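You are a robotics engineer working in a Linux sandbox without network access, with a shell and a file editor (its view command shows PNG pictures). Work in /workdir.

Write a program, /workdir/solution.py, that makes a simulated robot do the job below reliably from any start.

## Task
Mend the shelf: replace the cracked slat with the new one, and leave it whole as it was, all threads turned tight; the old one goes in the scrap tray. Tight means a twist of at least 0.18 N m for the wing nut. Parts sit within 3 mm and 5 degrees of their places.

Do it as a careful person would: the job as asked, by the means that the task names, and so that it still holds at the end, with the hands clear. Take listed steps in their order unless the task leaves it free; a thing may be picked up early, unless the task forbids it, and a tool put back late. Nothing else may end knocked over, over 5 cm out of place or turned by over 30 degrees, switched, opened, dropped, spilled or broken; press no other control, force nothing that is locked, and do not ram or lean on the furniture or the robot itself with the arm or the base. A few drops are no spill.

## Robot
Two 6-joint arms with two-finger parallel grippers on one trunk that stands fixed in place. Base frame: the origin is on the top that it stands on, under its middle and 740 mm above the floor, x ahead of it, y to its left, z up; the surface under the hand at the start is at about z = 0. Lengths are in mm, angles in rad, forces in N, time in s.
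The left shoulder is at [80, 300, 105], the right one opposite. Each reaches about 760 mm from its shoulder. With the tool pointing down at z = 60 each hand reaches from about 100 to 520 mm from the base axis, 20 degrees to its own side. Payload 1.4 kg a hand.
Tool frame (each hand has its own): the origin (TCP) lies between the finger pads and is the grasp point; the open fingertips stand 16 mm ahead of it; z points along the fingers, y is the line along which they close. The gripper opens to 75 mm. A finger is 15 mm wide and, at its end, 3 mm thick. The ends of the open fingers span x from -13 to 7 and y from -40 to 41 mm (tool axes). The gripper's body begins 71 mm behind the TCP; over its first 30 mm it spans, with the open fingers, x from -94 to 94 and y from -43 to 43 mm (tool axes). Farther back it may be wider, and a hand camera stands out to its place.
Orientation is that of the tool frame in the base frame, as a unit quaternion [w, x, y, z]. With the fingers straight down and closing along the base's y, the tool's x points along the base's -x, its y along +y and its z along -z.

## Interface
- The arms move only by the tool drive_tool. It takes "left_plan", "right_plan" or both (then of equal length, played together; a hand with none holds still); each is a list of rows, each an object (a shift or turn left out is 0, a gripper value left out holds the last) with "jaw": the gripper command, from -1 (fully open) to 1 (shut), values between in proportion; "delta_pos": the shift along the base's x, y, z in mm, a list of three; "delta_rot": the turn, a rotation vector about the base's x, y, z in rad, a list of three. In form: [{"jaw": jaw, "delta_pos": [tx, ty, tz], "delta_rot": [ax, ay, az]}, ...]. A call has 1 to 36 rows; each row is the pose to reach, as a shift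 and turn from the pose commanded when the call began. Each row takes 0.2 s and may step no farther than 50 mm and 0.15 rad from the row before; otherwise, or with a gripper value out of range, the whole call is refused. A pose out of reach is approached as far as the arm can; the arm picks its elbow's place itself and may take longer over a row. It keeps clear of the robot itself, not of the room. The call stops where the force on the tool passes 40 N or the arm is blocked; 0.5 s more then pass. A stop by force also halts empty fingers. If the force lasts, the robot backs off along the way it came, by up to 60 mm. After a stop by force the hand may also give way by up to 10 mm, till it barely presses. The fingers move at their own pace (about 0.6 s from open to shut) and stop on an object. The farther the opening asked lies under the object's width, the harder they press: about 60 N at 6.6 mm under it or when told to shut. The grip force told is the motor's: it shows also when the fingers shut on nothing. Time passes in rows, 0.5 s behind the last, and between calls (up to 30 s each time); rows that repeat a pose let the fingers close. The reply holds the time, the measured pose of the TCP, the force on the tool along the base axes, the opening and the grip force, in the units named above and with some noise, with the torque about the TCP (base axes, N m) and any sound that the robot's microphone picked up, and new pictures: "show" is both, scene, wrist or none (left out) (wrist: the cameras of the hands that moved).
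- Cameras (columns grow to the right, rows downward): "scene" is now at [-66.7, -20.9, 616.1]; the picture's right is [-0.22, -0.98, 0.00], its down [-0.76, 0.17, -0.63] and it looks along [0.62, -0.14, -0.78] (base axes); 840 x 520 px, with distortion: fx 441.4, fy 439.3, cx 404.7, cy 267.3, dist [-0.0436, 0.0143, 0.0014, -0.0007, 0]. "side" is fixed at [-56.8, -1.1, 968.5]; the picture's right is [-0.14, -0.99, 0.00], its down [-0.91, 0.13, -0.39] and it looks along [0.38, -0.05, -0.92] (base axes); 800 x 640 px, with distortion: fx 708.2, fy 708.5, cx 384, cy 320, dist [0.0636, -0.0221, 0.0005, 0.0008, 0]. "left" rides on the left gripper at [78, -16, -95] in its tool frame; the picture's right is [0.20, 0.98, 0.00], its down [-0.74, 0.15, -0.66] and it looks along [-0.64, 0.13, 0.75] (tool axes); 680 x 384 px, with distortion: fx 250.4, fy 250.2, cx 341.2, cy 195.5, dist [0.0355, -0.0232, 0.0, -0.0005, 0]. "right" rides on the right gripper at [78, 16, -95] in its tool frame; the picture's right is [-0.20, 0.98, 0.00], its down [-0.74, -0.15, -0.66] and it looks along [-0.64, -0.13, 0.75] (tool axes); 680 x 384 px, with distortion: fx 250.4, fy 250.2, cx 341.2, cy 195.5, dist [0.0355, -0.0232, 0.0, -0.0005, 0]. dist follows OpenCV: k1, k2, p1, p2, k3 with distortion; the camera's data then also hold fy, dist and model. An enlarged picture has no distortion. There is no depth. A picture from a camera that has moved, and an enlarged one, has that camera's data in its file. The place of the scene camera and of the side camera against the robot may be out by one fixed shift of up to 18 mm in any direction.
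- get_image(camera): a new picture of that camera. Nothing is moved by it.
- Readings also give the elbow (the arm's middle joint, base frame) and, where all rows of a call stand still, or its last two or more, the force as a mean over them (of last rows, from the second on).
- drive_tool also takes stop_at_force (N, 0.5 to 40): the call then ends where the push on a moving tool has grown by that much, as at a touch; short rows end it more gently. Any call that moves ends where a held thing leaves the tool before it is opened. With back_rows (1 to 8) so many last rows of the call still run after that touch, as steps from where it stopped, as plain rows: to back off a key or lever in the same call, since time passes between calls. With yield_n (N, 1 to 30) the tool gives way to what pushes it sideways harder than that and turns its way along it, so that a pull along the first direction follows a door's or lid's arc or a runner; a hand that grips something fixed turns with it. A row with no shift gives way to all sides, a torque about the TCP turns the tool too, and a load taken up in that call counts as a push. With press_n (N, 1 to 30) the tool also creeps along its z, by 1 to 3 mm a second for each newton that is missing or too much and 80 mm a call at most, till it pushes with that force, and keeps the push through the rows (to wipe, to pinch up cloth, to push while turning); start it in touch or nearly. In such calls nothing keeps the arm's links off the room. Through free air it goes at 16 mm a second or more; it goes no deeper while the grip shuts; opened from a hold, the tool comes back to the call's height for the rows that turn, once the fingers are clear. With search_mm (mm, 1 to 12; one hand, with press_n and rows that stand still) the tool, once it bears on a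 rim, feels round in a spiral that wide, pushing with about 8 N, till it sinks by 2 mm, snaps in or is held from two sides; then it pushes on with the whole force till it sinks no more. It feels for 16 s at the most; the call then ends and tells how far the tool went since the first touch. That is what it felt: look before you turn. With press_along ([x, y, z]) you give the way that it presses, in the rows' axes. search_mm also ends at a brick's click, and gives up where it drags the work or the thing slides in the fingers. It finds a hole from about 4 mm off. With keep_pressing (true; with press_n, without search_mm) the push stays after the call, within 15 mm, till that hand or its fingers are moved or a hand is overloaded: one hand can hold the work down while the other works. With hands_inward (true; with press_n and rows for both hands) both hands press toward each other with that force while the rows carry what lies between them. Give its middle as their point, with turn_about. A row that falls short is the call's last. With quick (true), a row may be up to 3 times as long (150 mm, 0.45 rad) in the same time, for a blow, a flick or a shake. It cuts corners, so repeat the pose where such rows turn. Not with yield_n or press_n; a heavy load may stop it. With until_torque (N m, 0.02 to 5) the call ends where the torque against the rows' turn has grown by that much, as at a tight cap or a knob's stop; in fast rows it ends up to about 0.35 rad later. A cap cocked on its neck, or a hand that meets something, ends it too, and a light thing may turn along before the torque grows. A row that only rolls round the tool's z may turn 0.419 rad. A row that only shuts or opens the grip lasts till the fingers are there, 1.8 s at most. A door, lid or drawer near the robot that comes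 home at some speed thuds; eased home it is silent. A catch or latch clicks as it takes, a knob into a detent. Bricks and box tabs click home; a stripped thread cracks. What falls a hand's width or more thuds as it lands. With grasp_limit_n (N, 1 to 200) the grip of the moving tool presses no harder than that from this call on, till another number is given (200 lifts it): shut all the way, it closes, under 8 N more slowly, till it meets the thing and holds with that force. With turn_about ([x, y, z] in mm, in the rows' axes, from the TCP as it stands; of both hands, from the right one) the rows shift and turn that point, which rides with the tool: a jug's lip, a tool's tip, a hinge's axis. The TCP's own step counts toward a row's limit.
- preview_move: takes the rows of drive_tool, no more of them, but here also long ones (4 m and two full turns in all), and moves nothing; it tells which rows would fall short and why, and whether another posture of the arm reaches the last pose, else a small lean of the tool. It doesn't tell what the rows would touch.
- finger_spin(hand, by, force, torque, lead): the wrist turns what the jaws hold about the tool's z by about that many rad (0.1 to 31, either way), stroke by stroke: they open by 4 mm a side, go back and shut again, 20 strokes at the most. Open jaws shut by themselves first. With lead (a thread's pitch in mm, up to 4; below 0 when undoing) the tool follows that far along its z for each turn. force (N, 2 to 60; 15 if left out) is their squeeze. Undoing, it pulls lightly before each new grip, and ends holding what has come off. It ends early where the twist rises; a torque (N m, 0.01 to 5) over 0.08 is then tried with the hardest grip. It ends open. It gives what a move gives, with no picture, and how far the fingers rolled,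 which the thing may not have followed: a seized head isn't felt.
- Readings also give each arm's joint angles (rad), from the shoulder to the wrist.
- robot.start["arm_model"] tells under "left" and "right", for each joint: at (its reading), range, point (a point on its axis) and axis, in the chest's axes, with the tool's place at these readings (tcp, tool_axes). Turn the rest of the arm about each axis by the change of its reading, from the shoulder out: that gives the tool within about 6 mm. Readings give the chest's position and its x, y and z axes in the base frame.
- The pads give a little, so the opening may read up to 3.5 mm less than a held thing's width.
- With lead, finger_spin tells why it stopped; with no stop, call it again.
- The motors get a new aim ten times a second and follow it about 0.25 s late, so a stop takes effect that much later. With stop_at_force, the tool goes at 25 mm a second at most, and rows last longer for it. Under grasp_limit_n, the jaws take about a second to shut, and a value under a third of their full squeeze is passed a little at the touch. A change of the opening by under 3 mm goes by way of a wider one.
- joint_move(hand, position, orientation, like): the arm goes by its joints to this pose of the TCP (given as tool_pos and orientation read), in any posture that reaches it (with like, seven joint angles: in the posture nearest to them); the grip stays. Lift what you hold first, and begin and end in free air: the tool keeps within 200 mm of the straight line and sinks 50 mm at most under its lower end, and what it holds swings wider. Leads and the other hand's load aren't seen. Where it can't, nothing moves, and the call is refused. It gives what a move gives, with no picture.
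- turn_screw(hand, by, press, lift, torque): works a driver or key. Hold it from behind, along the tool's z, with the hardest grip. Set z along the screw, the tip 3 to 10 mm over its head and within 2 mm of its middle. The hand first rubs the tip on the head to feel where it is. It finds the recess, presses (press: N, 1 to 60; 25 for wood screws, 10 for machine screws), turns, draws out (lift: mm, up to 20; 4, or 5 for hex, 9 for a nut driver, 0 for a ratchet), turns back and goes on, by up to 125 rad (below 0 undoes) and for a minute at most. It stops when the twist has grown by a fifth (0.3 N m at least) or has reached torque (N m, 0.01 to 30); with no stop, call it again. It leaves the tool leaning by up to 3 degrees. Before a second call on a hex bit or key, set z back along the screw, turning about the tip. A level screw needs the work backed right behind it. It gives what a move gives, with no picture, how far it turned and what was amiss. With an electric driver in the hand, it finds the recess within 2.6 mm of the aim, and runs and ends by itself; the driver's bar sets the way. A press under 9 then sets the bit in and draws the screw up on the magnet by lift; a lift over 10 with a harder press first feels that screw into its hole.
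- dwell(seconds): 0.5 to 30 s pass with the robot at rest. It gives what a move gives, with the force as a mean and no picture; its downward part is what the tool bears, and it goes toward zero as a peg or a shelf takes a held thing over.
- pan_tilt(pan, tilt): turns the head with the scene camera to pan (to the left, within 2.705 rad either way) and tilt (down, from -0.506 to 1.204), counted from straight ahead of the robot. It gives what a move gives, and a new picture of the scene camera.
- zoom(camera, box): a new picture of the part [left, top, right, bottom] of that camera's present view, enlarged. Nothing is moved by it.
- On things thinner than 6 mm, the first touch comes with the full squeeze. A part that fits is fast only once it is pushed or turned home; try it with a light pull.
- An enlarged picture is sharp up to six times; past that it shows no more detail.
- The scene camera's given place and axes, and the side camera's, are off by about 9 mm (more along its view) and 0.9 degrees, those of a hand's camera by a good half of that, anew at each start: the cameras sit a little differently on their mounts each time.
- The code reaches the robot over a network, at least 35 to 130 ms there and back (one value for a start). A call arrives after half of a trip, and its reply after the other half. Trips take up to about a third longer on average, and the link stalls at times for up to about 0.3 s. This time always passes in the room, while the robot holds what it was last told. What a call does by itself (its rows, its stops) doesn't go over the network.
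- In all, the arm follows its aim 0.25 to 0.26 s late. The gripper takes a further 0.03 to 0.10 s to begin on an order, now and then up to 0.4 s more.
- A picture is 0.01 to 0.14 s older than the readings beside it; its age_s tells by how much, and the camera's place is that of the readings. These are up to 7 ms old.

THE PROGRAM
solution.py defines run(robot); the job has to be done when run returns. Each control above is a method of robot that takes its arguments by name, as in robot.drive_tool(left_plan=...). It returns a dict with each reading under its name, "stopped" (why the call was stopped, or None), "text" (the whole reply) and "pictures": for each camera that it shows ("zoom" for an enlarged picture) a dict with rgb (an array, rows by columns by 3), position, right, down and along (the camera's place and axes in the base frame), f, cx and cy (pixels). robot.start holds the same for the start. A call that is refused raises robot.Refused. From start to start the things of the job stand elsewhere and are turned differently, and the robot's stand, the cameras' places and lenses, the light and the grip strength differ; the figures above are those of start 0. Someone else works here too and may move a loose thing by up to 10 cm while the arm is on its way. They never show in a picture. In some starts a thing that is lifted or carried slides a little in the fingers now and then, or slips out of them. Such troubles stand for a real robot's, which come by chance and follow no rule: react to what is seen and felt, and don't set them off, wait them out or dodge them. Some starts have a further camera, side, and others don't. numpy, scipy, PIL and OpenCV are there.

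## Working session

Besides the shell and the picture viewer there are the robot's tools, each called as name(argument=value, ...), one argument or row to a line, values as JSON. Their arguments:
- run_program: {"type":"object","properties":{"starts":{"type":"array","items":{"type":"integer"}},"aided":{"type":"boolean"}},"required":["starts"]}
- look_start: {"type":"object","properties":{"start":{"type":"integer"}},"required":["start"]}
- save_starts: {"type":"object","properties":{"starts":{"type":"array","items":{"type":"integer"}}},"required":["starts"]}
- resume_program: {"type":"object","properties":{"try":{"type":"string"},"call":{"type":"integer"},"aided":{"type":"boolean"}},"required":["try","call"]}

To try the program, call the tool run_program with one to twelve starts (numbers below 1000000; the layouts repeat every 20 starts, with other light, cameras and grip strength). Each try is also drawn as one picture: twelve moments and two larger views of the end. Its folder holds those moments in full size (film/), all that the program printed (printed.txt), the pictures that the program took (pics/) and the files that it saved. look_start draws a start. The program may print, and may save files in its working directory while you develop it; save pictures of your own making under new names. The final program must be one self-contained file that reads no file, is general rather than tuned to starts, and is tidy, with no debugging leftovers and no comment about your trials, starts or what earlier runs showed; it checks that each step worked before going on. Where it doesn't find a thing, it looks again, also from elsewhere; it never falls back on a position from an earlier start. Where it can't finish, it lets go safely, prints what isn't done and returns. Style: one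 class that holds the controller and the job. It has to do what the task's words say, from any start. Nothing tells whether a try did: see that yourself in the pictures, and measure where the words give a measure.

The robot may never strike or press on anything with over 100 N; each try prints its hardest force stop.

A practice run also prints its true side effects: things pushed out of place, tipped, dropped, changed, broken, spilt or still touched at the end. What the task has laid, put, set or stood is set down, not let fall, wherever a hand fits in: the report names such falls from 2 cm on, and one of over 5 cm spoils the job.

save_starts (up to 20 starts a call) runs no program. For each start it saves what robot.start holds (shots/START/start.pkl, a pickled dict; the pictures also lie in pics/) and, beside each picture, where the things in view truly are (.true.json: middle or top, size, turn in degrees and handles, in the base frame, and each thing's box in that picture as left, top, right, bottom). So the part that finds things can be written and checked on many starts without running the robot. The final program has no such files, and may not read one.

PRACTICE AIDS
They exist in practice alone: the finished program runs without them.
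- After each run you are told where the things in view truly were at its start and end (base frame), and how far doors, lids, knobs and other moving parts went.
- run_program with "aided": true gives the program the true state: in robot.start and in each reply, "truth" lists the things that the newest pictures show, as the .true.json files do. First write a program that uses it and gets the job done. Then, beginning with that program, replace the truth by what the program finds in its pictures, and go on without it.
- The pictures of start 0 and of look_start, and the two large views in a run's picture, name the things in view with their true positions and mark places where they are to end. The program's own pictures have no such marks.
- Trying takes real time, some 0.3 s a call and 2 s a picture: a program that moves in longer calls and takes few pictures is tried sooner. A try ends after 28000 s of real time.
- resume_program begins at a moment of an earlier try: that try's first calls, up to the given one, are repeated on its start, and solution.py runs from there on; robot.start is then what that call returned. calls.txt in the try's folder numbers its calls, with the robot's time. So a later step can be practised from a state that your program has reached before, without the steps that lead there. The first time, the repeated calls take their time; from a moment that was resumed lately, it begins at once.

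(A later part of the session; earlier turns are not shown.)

View /workdir/dev/t.png

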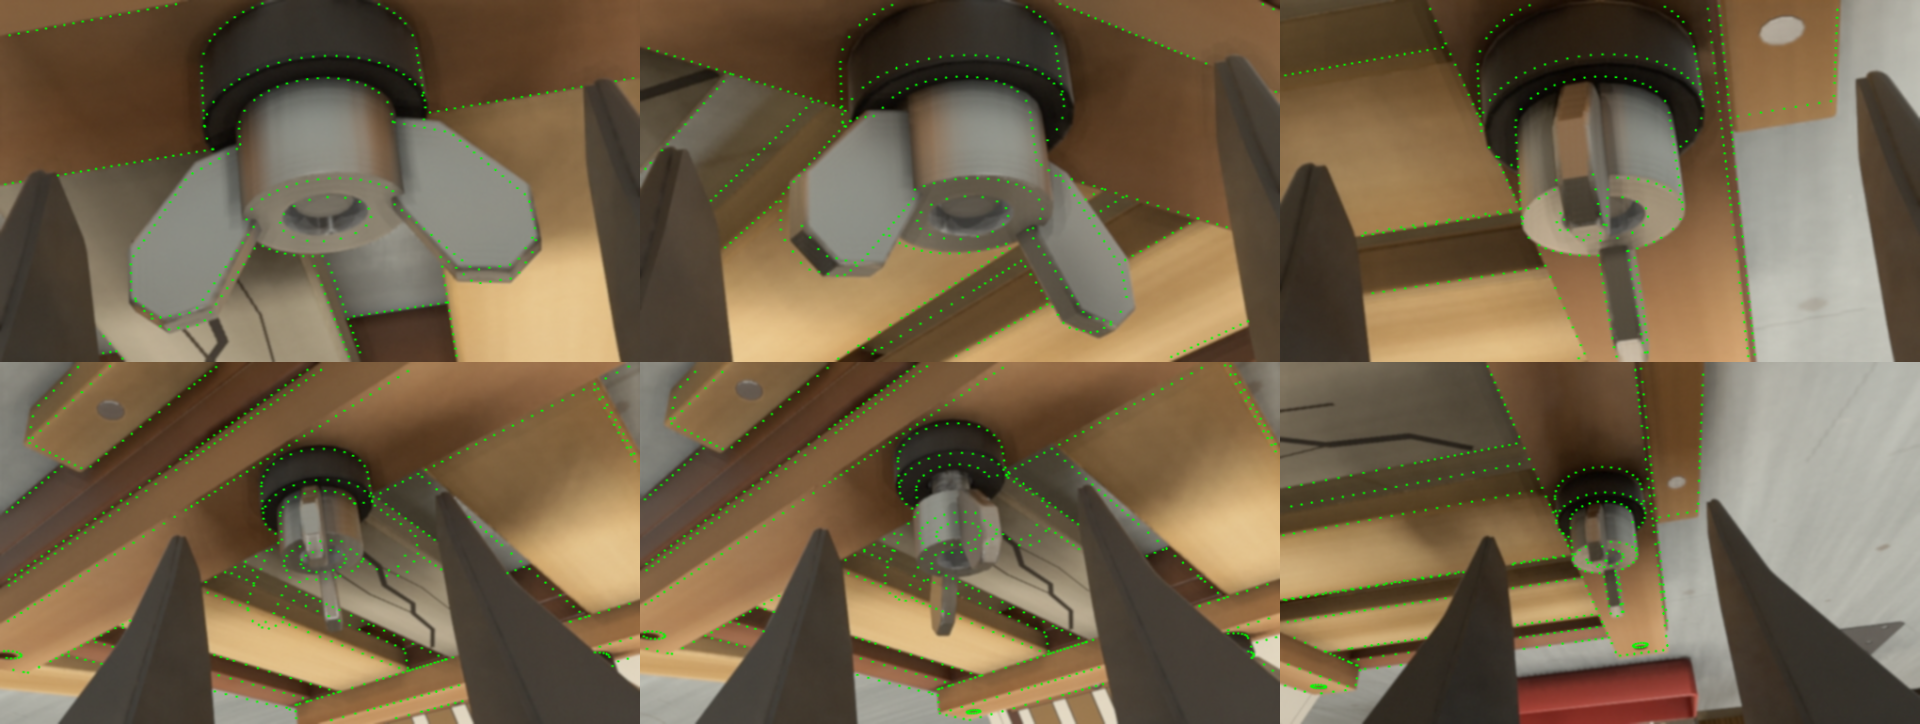

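```bash
cd /workdir && ls -la . src dev runs && cat src/a_geom.py
```

```text
.:
total 108
drwxr-xr-x  9 agent agent  4096 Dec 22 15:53 .
drwxr-xr-x 22 root  root   4096 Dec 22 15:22 ..
drwxr-xr-x  2 agent agent  4096 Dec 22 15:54 __pycache__
-rw-r--r--  1 agent agent 31111 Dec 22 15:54 core.py
drwxr-xr-x  2 agent agent  4096 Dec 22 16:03 dev
drwxr-xr-x  2 agent agent  4096 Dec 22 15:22 pics
drwxr-xr-x  8 agent agent  4096 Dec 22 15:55 runs
drwxr-xr-x 22 agent agent  4096 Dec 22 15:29 shots
-rw-r--r--  1 agent agent 35533 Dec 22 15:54 solution.py
drwxr-xr-x  2 agent agent  4096 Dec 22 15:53 src
drwxr-xr-x  3 agent agent  4096 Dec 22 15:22 start0

dev:
total 13800
drwxr-xr-x 2 agent agent    4096 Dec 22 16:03 .
drwxr-xr-x 9 agent agent    4096 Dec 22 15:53 ..
-rw-r--r-- 1 agent agent     256 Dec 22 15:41 T006.npy
-rw-r--r-- 1 agent agent     256 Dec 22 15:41 T007.npy
-rwxr-xr-x 1 agent agent     227 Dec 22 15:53 build.sh
-rw-r--r-- 1 agent agent    2250 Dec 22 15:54 dbg.py
-rw-r--r-- 1 agent agent    1168 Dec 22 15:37 e1.py
-rw-r--r-- 1 agent agent     281 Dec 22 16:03 e10.py
-rw-r--r-- 1 agent agent     986 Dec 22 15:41 e2.py
-rw-r--r-- 1 agent agent     919 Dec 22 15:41 e3.py
-rw-r--r-- 1 agent agent    2132 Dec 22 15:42 e4.py
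-rw-r--r-- 1 agent agent    1294 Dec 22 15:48 e5.py
-rw-r--r-- 1 agent agent    2312 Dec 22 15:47 e6.py
-rw-r--r-- 1 agent agent     752 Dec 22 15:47 e7.py
-rw-r--r-- 1 agent agent    3000 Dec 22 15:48 e8.py
-rw-r--r-- 1 agent agent     843 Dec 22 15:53 e9.py
-rw-r--r-- 1 agent agent 3688246 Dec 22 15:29 m0.png
-rw-r--r-- 1 agent agent 3663075 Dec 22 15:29 m1.png
-rw-r--r-- 1 agent agent 3572061 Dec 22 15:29 m2.png
-rw-r--r-- 1 agent agent 1241250 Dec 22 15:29 m3.png
-rw-r--r-- 1 agent agent     482 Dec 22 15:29 mont.py
-rw-r--r-- 1 agent agent    2251 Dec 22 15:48 old_search.py
-rw-r--r-- 1 agent agent  219685 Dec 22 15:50 poses.pkl
-rw-r--r-- 1 agent agent  219685 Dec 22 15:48 poses0.pkl
-rw-r--r-- 1 agent agent 1410718 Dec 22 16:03 t.png
-rw-r--r-- 1 agent agent     563 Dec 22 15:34 tile.py
-rw-r--r-- 1 agent agent     530 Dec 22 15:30 tr.py
-rw-r--r-- 1 agent agent    1923 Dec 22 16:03 u.py
-rw-r--r-- 1 agent agent    4297 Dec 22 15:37 v0.py
-rw-r--r-- 1 agent agent    2172 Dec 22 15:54 x1.py

runs:
total 32
drwxr-xr-x 8 agent agent 4096 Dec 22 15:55 .
drwxr-xr-x 9 agent agent 4096 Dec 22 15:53 ..
drwxr-xr-x 4 agent agent 4096 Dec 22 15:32 002_start0
drwxr-xr-x 4 agent agent 4096 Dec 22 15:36 003_start0
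drwxr-xr-x 4 agent agent 4096 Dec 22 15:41 004_start1
drwxr-xr-x 4 agent agent 4096 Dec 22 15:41 004_start12
drwxr-xr-x 4 agent agent 4096 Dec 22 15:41 004_start6
drwxr-xr-x 4 agent agent 4096 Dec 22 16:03 005_start0

src:
total 44
drwxr-xr-x 2 agent agent  4096 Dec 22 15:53 .
drwxr-xr-x 9 agent agent  4096 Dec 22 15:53 ..
-rw-r--r-- 1 agent agent 17693 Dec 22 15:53 a_geom.py
-rw-r--r-- 1 agent agent 13418 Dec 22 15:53 b_ctrl.py
"""Replaces the cracked slat of a slatted shelf.

Lengths are in mm.  Poses are 4 x 4 matrices in the shelf's own frame: the origin is on the table
under its middle, x runs along the slats away from the robot, y along the battens to the left.
"""
from itertools import combinations, product
from types import SimpleNamespace

import cv2
import numpy as np
from numpy.linalg import inv, norm
from scipy.spatial import ConvexHull
from scipy.spatial.transform import Rotation


# ---------------------------------------------------------------- poses

def rot(vector):
    return Rotation.from_rotvec(vector).as_matrix()


def rotvec(matrix):
    return Rotation.from_matrix(matrix).as_rotvec()


def rot_z(angle):
    return rot([0, 0, angle])


def pose(position=(0, 0, 0), axes=np.eye(3)):
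    matrix = np.eye(4)
    matrix[:3, :3], matrix[:3, 3] = axes, position
    return matrix


def apply(matrix, points):
    return np.asarray(points, float) @ matrix[:3, :3].T + matrix[:3, 3]


def nudged(matrix, step):
    """The pose shifted by step[:3] and turned about its own origin by step[3:]."""
    return pose(matrix[:3, 3] + step[:3], rot(step[3:]) @ matrix[:3, :3])


def step_between(start, end):
    return np.r_[end[:3, 3] - start[:3, 3], rotvec(end[:3, :3] @ start[:3, :3].T)]


def raised(matrix, height):
    return pose((0, 0, height)) @ matrix


def yaw_of(matrix):
    return np.arctan2(matrix[1, 0] - matrix[0, 1], matrix[0, 0] + matrix[1, 1])


def tilt_of(matrix):
    return np.arccos(np.clip(matrix[2, 2], -1, 1))


def wrap(angle, period=2 * np.pi):
    return (angle + period / 2) % period - period / 2


def unit(vectors):
    return vectors / (norm(vectors, axis=-1, keepdims=True) + 1e-12)


def spread(shift, degrees, axes=np.eye(3)):
    """Covariance of a pose from its standard deviations along and about the given axes."""
    sigma = np.r_[np.broadcast_to(shift, 3), np.radians(np.broadcast_to(degrees, 3))]
    turn = np.kron(np.eye(2), axes)
    return turn @ np.diag(sigma ** 2) @ turn.T


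# ---------------------------------------------------------------- shapes

def solid(corners, colour):
    """A convex solid: its face planes, and a point on every millimetre of its edges."""
    corners = np.array(corners, float)
    hull = ConvexHull(corners)
    planes = []
    for plane in hull.equations:
        if all(plane[:3] @ known[:3] < 1 - 1e-9 for known in planes):
            planes.append(plane)
    planes = np.array(planes)
    on_face = np.abs(corners @ planes[:, :3].T + planes[:, 3]) < 1e-4
    points, tangents, faces, numbers = [], [], [], []
    for a, b in combinations(hull.vertices, 2):
        shared = np.flatnonzero(on_face[a] & on_face[b])
        if len(shared) >= 2:
            edge = corners[b] - corners[a]
            count = max(1, int(norm(edge)))
            points.append(corners[a] + np.outer((np.arange(count) + 0.5) / count, edge))
            tangents.append(np.tile(unit(edge), (count, 1)))
            faces.append(np.tile(shared[:2], (count, 1)))
            numbers.append(np.arange(count) - count // 2)
    faces = np.vstack(faces)
    return SimpleNamespace(
        planes=planes, points=np.vstack(points), tangents=np.vstack(tangents), faces=faces,
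        numbers=np.concatenate(numbers), colour=np.array(colour, float),
        sharp=(planes[faces[:, 0], :3] * planes[faces[:, 1], :3]).sum(1) < 0.6,
        low=corners.min(0), high=corners.max(0))


def block(xs, ys, zs, colour):
    return solid(list(product(xs, ys, zs)), colour)


def drum(x, y, radius, zs, colour, sides=24):
    angles = np.arange(sides) * 2 * np.pi / sides
    return solid([(x + radius * np.cos(a), y + radius * np.sin(a), z) for a in angles for z in zs], colour)


def body(shape, where, **facts):
    return SimpleNamespace(shape=shape, pose=where, **facts)


GREY, BLACK, STEEL, RED = (135, 138, 133), (42, 42, 42), (150, 148, 142), (175, 50, 42)
PINE, OLD_PINE, BEECH, WALNUT, OAK = (200, 155, 88), (128, 115, 90), (180, 120, 70), (112, 62, 44), (160, 118, 64)
SIDES = (-1, 1)

STUD_X, DOWEL_Y, SLAT_YS = 94.0, 138.0, (-99.0, -33.0, 33.0, 99.0)
POCKET_Z, RAIL_Z, BATTEN_Z, COLLAR_Z, STUD_Z = 20.0, 32.0, 46.0, 54.0, 63.0


def frame_shape():
    shape = []
    walls = np.r_[-160, np.add.outer(SLAT_YS, (-22.6, 22.6)).ravel(), 160].reshape(-1, 2)
    for s in SIDES:
        shape += [block((s * 80, s * 110), (-160, 160), (0, POCKET_Z), WALNUT),
                  block((s * 104, s * 110), (-160, 160), (POCKET_Z, RAIL_Z), WALNUT),
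                  block((-80, 80), (s * 140, s * 160), (0, RAIL_Z), WALNUT),
                  block((s * 111, s * 129), (-70, 70), (0, 12), OAK),
                  block((-50, 50), (s * 161, s * 179), (0, 12), OAK),
                  drum(s * STUD_X, 0, 4, (RAIL_Z, STUD_Z), STEEL, 16)]
        shape += [block((s * 80, s * 104), ys, (POCKET_Z, RAIL_Z), WALNUT) for ys in walls]
    return shape


def nut_shape():
    outline = [(7, 2), (14, 5), (20.5, 14), (20.5, 18), (18, 21), (14, 21), (7, 12)]
    wings = [solid([(x, s * y, z) for x in (-1.6, 1.6) for y, z in outline], STEEL) for s in SIDES]
    return [drum(0, 0, 8.3, (0, 12), STEEL), drum(0, 0, 4.8, (11, 12.05), BLACK, 16)] + wings


def finger_shape(side):
    """A finger of the shut gripper; each section gives z, then the span in x and the span in y."""
    sections = [(16, (-5.5, 4.2), (0.8, 2.4)), (13.2, (-6.5, 7), (0, 2.85)), (-12.5, (-26, 6.9), (0.45, 7.4)),
                (-48, (-58.8, 7.6), (3, 21.8)), (-60, (-67, 6.5), (3.2, 24))]
    rings = [[(x, side * y, z) for x in xs for y in ys] for z, xs, ys in sections]
    return [solid(a + b, BLACK) for a, b in zip(rings, rings[1:])]


TABLE = [block((-900, 900), (-900, 900), (-10, 0), GREY)]
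FRAME = frame_shape()
SLAT = [block((-103.5, 103.5), (-22, 22), (0, 12), PINE)]
OLD_SLAT = [block((-103.5, 103.5), (-22, 22), (0, 12), OLD_PINE)]
BATTEN = [block((-14, 14), (-152, 152), (0, 14), BEECH)] + [
    drum(0, y, radius, (13, 14.05), np.multiply(BEECH, 0.35), 16) for y, radius in ((-DOWEL_Y, 3.8), (0, 4.8), (DOWEL_Y, 3.8))]
COLLAR = [drum(0, 0, 12, (0, 8), BLACK, 32)]
NUT = nut_shape()
FINGERS = {side: finger_shape(side) for side in SIDES}
PALM = [block((-90, 4), (-45, 45), (-90, -60), BLACK)]


def cast(eye, rays, bodies):
    """What each ray meets first: its distance, its shaded colour and the body's number."""
    depth, owner = np.full(len(rays), np.inf), np.full(len(rays), -1)
    colour = np.tile(np.array(GREY, float), (len(rays), 1))
    for number, thing in enumerate(bodies):
        origin, local = apply(inv(thing.pose), eye), rays @ thing.pose[:3, :3] + 1e-12
        for part in thing.shape:
            low, high = (part.low - origin) / local, (part.high - origin) / local
            enter = np.minimum(low, high).max(1)
            near = np.flatnonzero((enter <= np.maximum(low, high).min(1)) & (enter < depth))
            slope = local[near] @ part.planes[:, :3].T + 1e-15
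            reach = -(part.planes[:, :3] @ origin + part.planes[:, 3]) / slope
            entries = np.where(slope < 0, reach, -np.inf)
            enter, face = entries.max(1), entries.argmax(1)
            met = (enter > 0) & (enter < np.where(slope > 0, reach, np.inf).min(1)) & (enter < depth[near])
            upward = part.planes[face[met], :3] @ thing.pose[2, :3]
            depth[near[met]], owner[near[met]] = enter[met], number
            colour[near[met]] = np.outer(0.58 + 0.42 * np.maximum(upward, 0), part.colour)
    return depth, colour, owner


# ---------------------------------------------------------------- pictures

def view_of(picture):
    """A picture with its lens, and the camera's pose as the robot tells it."""
    left, _, right = np.linalg.svd(np.column_stack([picture[axis] for axis in ("right", "down", "along")]))
    rgb = np.asarray(picture["rgb"], np.float32)
    return SimpleNamespace(
        rgb=cv2.GaussianBlur(rgb, (0, 0), 0.8), pose=pose(picture["position"], left @ right),
        focal=np.array([picture["f"], picture.get("fy", picture["f"])]), dist=picture.get("dist"),
        centre=np.array([picture["cx"], picture["cy"]]), size=np.array(rgb.shape[1::-1]))


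def project(view, points):
    local = (np.asarray(points, float) - view.pose[:3, 3]) @ view.pose[:3, :3]
    depth = np.maximum(local[..., 2], 1.0)
    x, y = local[..., 0] / depth, local[..., 1] / depth
    if view.dist is not None:
        k1, k2, p1, p2, k3 = view.dist
        r2 = np.minimum(x * x + y * y, 3.0)
        gain = 1 + r2 * (k1 + r2 * (k2 + r2 * k3)) + np.clip(2 * p1 * y + 2 * p2 * x, -0.1, 0.1)
        x, y = x * gain + p2 * r2, y * gain + p1 * r2
    return np.stack([x, y], -1) * view.focal + view.centre


def rays_through(view, pixels):
    flat = (np.asarray(pixels, float).reshape(-1, 2) - view.centre) / view.focal
    if view.dist is not None and len(flat):
        flat = cv2.undistortPoints(flat[:, None], np.eye(3), np.asarray(view.dist, float))[:, 0]
    return unit(np.c_[flat, np.ones(len(flat))]) @ view.pose[:3, :3].T


def in_picture(view, pixels, margin=3):
    return ((pixels > margin) & (pixels < view.size - 1 - margin)).all(-1)


def sample(image, pixels):
    pixels = np.clip(pixels, -1e4, 1e4).astype(np.float32)
    return cv2.remap(image, pixels[..., 0], pixels[..., 1], cv2.INTER_LINEAR, borderMode=cv2.BORDER_REPLICATE)


def tint(rgb):
    """Warmth, redness and (weighted less) brightness, on a log scale so that the light cancels out."""
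    r, g, b = np.moveaxis(np.log(np.asarray(rgb, np.float32) + 8), -1, 0)
    return np.stack([r - b, 1.5 * (r - g) - 0.5 * (r - b), 0.15 * (r + g + b)], -1)


def visible_edges(view, subjects, others, spacing=6.0):
    """Points on the subjects' edges that show in the view, with their tangents and expected contrast."""
    eye = view.pose[:3, 3]
    points, tangents, numbers = [], [], []
    for thing in subjects:
        origin = apply(inv(thing.pose), eye)
        for part in thing.shape:
            facing = (part.planes[:, :3] @ origin + part.planes[:, 3] > 0)[part.faces].sum(1)
            shown = (facing == 1) | ((facing == 2) & part.sharp)
            points.append(apply(thing.pose, part.points[shown]))
            tangents.append(part.tangents[shown] @ thing.pose[:3, :3].T)
            numbers.append(part.numbers[shown])
    points, tangents, numbers = np.vstack(points), np.vstack(tangents), np.concatenate(numbers)
    pixels = project(view, points)
    along = project(view, points + tangents) - pixels
    stride = 2 ** np.clip(np.round(np.log2(spacing / (norm(along, axis=1) + 1e-6))), 0, 6).astype(int)
    keep = in_picture(view, pixels) & (numbers % stride == 0) & ((points - eye) @ view.pose[:3, 2] > 20)
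    points, tangents, pixels = points[keep], tangents[keep], pixels[keep]
    across = unit(along[keep])[:, ::-1] * (-1, 1)
    rays = np.vstack([unit(points - eye), rays_through(view, pixels + 1.5 * across), rays_through(view, pixels - 1.5 * across)])
    depth, colour, _ = cast(eye, rays, subjects + others)
    _, ahead, behind = np.split(tint(colour), 3)
    contrast = ahead - behind
    keep = (depth[:len(points)] > norm(points - eye, axis=1) - 0.7) & (norm(contrast, axis=1) > 0.12)
    return points[keep], tangents[keep], contrast[keep]


def match_edges(view, pixels, across, contrast, reach):
    """How far across each expected edge the picture has one of that kind, and whether it has any."""
    offsets = np.arange(-2 * reach - 6, 2 * reach + 7) / 2
    strip = sample(view.rgb, pixels[:, None] + offsets[:, None] * across[:, None])
    tints = tint(strip)
    change, offsets = tints[:, 2:] - tints[:, :-2], offsets[1:-1]
    likeness = np.maximum((unit(change) * unit(contrast)[:, None]).sum(2), 0)
    strength = norm(change, axis=2) * likeness ** 2
    slope = norm(strip[:, 2:] - strip[:, :-2], axis=2)
    peak = (slope >= np.roll(slope, 1, 1)) & (slope > np.roll(slope, -1, 1)) & (np.abs(offsets) <= reach)
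    score = peak * np.sqrt(strength) * np.exp(-0.7 * (offsets / reach) ** 2)
    row, best = np.arange(len(pixels)), np.clip(score.argmax(1), 1, len(offsets) - 2)
    before, at, after = slope[row, best - 1], slope[row, best], slope[row, best + 1]
    fraction = np.clip(0.5 * (before - after) / (before - 2 * at + after - 1e-6), -0.5, 0.5)
    return offsets[best] + 0.5 * fraction, peak[row, best] & (strength[row, best] > 0.025) & (at > 3)


def fit_edges(view, subjects, others, pivot, prior, start=np.zeros(6), reaches=(8, 5, 3, 2), spacing=6.0):
    """The rigid step about the pivot that lays the subjects' edges on those of the picture."""
    move = nudged(pose(pivot), start) @ pose(-pivot)
    points, tangents, contrast = visible_edges(view, [body(s.shape, move @ s.pose) for s in subjects], others, spacing)
    if len(points) < 8:
        return SimpleNamespace(step=np.zeros(6), information=np.zeros((6, 6)), share=0.0, count=0)
    arms, tangents = apply(inv(move), points) - pivot, tangents @ move[:3, :3]
    step, stiffness = start.copy(), inv(prior)
    for reach in reaches:
        points = pivot + step[:3] + arms @ rot(step[3:]).T
        pixels = project(view, points)
        across = unit(project(view, points + 0.1 * tangents @ rot(step[3:]).T) - pixels)[:, ::-1] * (-1, 1)
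        offset, found = match_edges(view, pixels, across, contrast, reach)
        targets = pixels + offset[:, None] * across
        by_shift = np.stack([((project(view, points + 0.01 * e) - pixels) * across).sum(1) / 0.01 for e in np.eye(3)], 1)
        slopes = np.c_[by_shift, np.cross(points - pivot - step[:3], by_shift)]
        for scale in reach * np.array([0.6, 0.4, 0.3, 0.25, 0.25]):
            miss = ((targets - project(view, pivot + step[:3] + arms @ rot(step[3:]).T)) * across).sum(1)
            weight = found / (1 + (miss / scale) ** 2) ** 1.5 / (2 * scale) ** 2
            information = (slopes * weight[:, None]).T @ slopes
            step = step + np.linalg.solve(information + stiffness, slopes.T @ (weight * miss) - stiffness @ step)
    agree = found & (np.abs(miss) < 0.5 * reaches[-1])
    return SimpleNamespace(step=step, information=information, share=agree.mean(), count=int(agree.sum()))


def search_edges(view, subjects, others, pivot, prior, tries=900):
    """Likely steps of the subjects within a wide prior, best first, found by an annealed random search."""
    points, tangents, contrast = visible_edges(view, subjects, others)
    if len(points) < 8:
        return [np.zeros(6)]
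    chance, root = np.random.default_rng(0), np.linalg.cholesky(prior)
    chosen = np.argsort(-norm(contrast, axis=1) * chance.uniform(0.2, 1, len(points)))[:350]
    arms, tangents, contrast = points[chosen] - pivot, tangents[chosen], unit(contrast[chosen])
    tints, best = tint(view.rgb), np.zeros((1, 6))
    for width, span in ((1.1, 9), (0.45, 7), (0.25, 5), (0.14, 3.5), (0.08, 2.5), (0.04, 2)):
        count = tries * (3 if len(best) == 1 else 1)
        draws = best[chance.integers(len(best), size=count)] + width * chance.normal(size=(count, 6))
        draws[:len(best)] = best
        steps = draws @ root.T
        turns = rot(steps[:, 3:]).transpose(0, 2, 1)
        moved = pivot + steps[:, None, :3] + arms @ turns
        pixels = project(view, moved)
        across = span * unit(project(view, moved + 0.1 * tangents @ turns) - pixels)[..., ::-1] * (-1, 1)
        blurred = cv2.GaussianBlur(tints, (0, 0), span / 2)
        change = ((sample(blurred, pixels + across) - sample(blurred, pixels - across)) * contrast).sum(2)
        match = np.where(in_picture(view, pixels), np.tanh(change / 0.25), 0.3).mean(1)
        ranked = draws[np.argsort(0.002 * (draws ** 2).sum(1) - match)[:150]]
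        crowded = np.tril(norm(ranked[:, None] - ranked, axis=2) < 3 * width, -1).sum(1)
        best = ranked[crowded < 3][:24]
    return list(best[:12:4] @ root.T)


def top_view(view, height, centre, half, cell):
    """The picture as seen from above on a level plane, with each cell's point and whether it is seen."""
    axes = [np.arange(c - h, c + h + cell / 2, cell) for c, h in zip(centre, half)]
    points = np.stack(np.meshgrid(*axes, [height], indexing="ij"), -1)[:, :, 0]
    pixels = project(view, points)
    return sample(view.rgb, pixels), points, in_picture(view, pixels)


def find_on_table(view, bodies, height, half, region, yaws, usable=None, cell=4.0):
    """Where in a region (centre, half size) a flat thing matches best: its score and its pose."""
    rgb, points, seen = top_view(view, height, *region, cell)
    if usable is not None:
        seen &= usable(points)
    if not seen.any():
        return 0.0, pose()
    hues = tint(rgb)[..., :2]
    hues = (hues - np.percentile(hues[seen], 30, axis=0).astype(np.float32)) * seen[..., None]
    radius = int(norm(half) / cell) + 1
    offsets = np.stack(np.meshgrid(*[np.arange(-radius, radius + 1) * cell] * 2, [height], indexing="ij"), -1)[:, :, 0]
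    best, eye = (-np.inf, pose()), np.array([0, 0, 1e5])
    for yaw in yaws:
        local = offsets @ rot_z(yaw)
        inside = (np.abs(local[..., :2]) <= half).all(-1).astype(np.float32)
        colours = cast(eye, unit(local.reshape(-1, 3) - eye), bodies)[1].reshape(local.shape)
        pattern = tint(colours)[..., :2] * inside[..., None]
        match = sum(cv2.filter2D(hues[..., k], -1, pattern[..., k], borderType=cv2.BORDER_CONSTANT) for k in range(2))
        energy = cv2.filter2D((hues ** 2).sum(-1), -1, inside, borderType=cv2.BORDER_CONSTANT)
        score = 2 * match / (energy + (pattern ** 2).sum())
        cell_index = np.unravel_index(score.argmax(), score.shape)
        if score.max() > best[0]:
            best = float(score.max()), pose(points[cell_index] * (1, 1, 0), rot_z(yaw))
    return best
```

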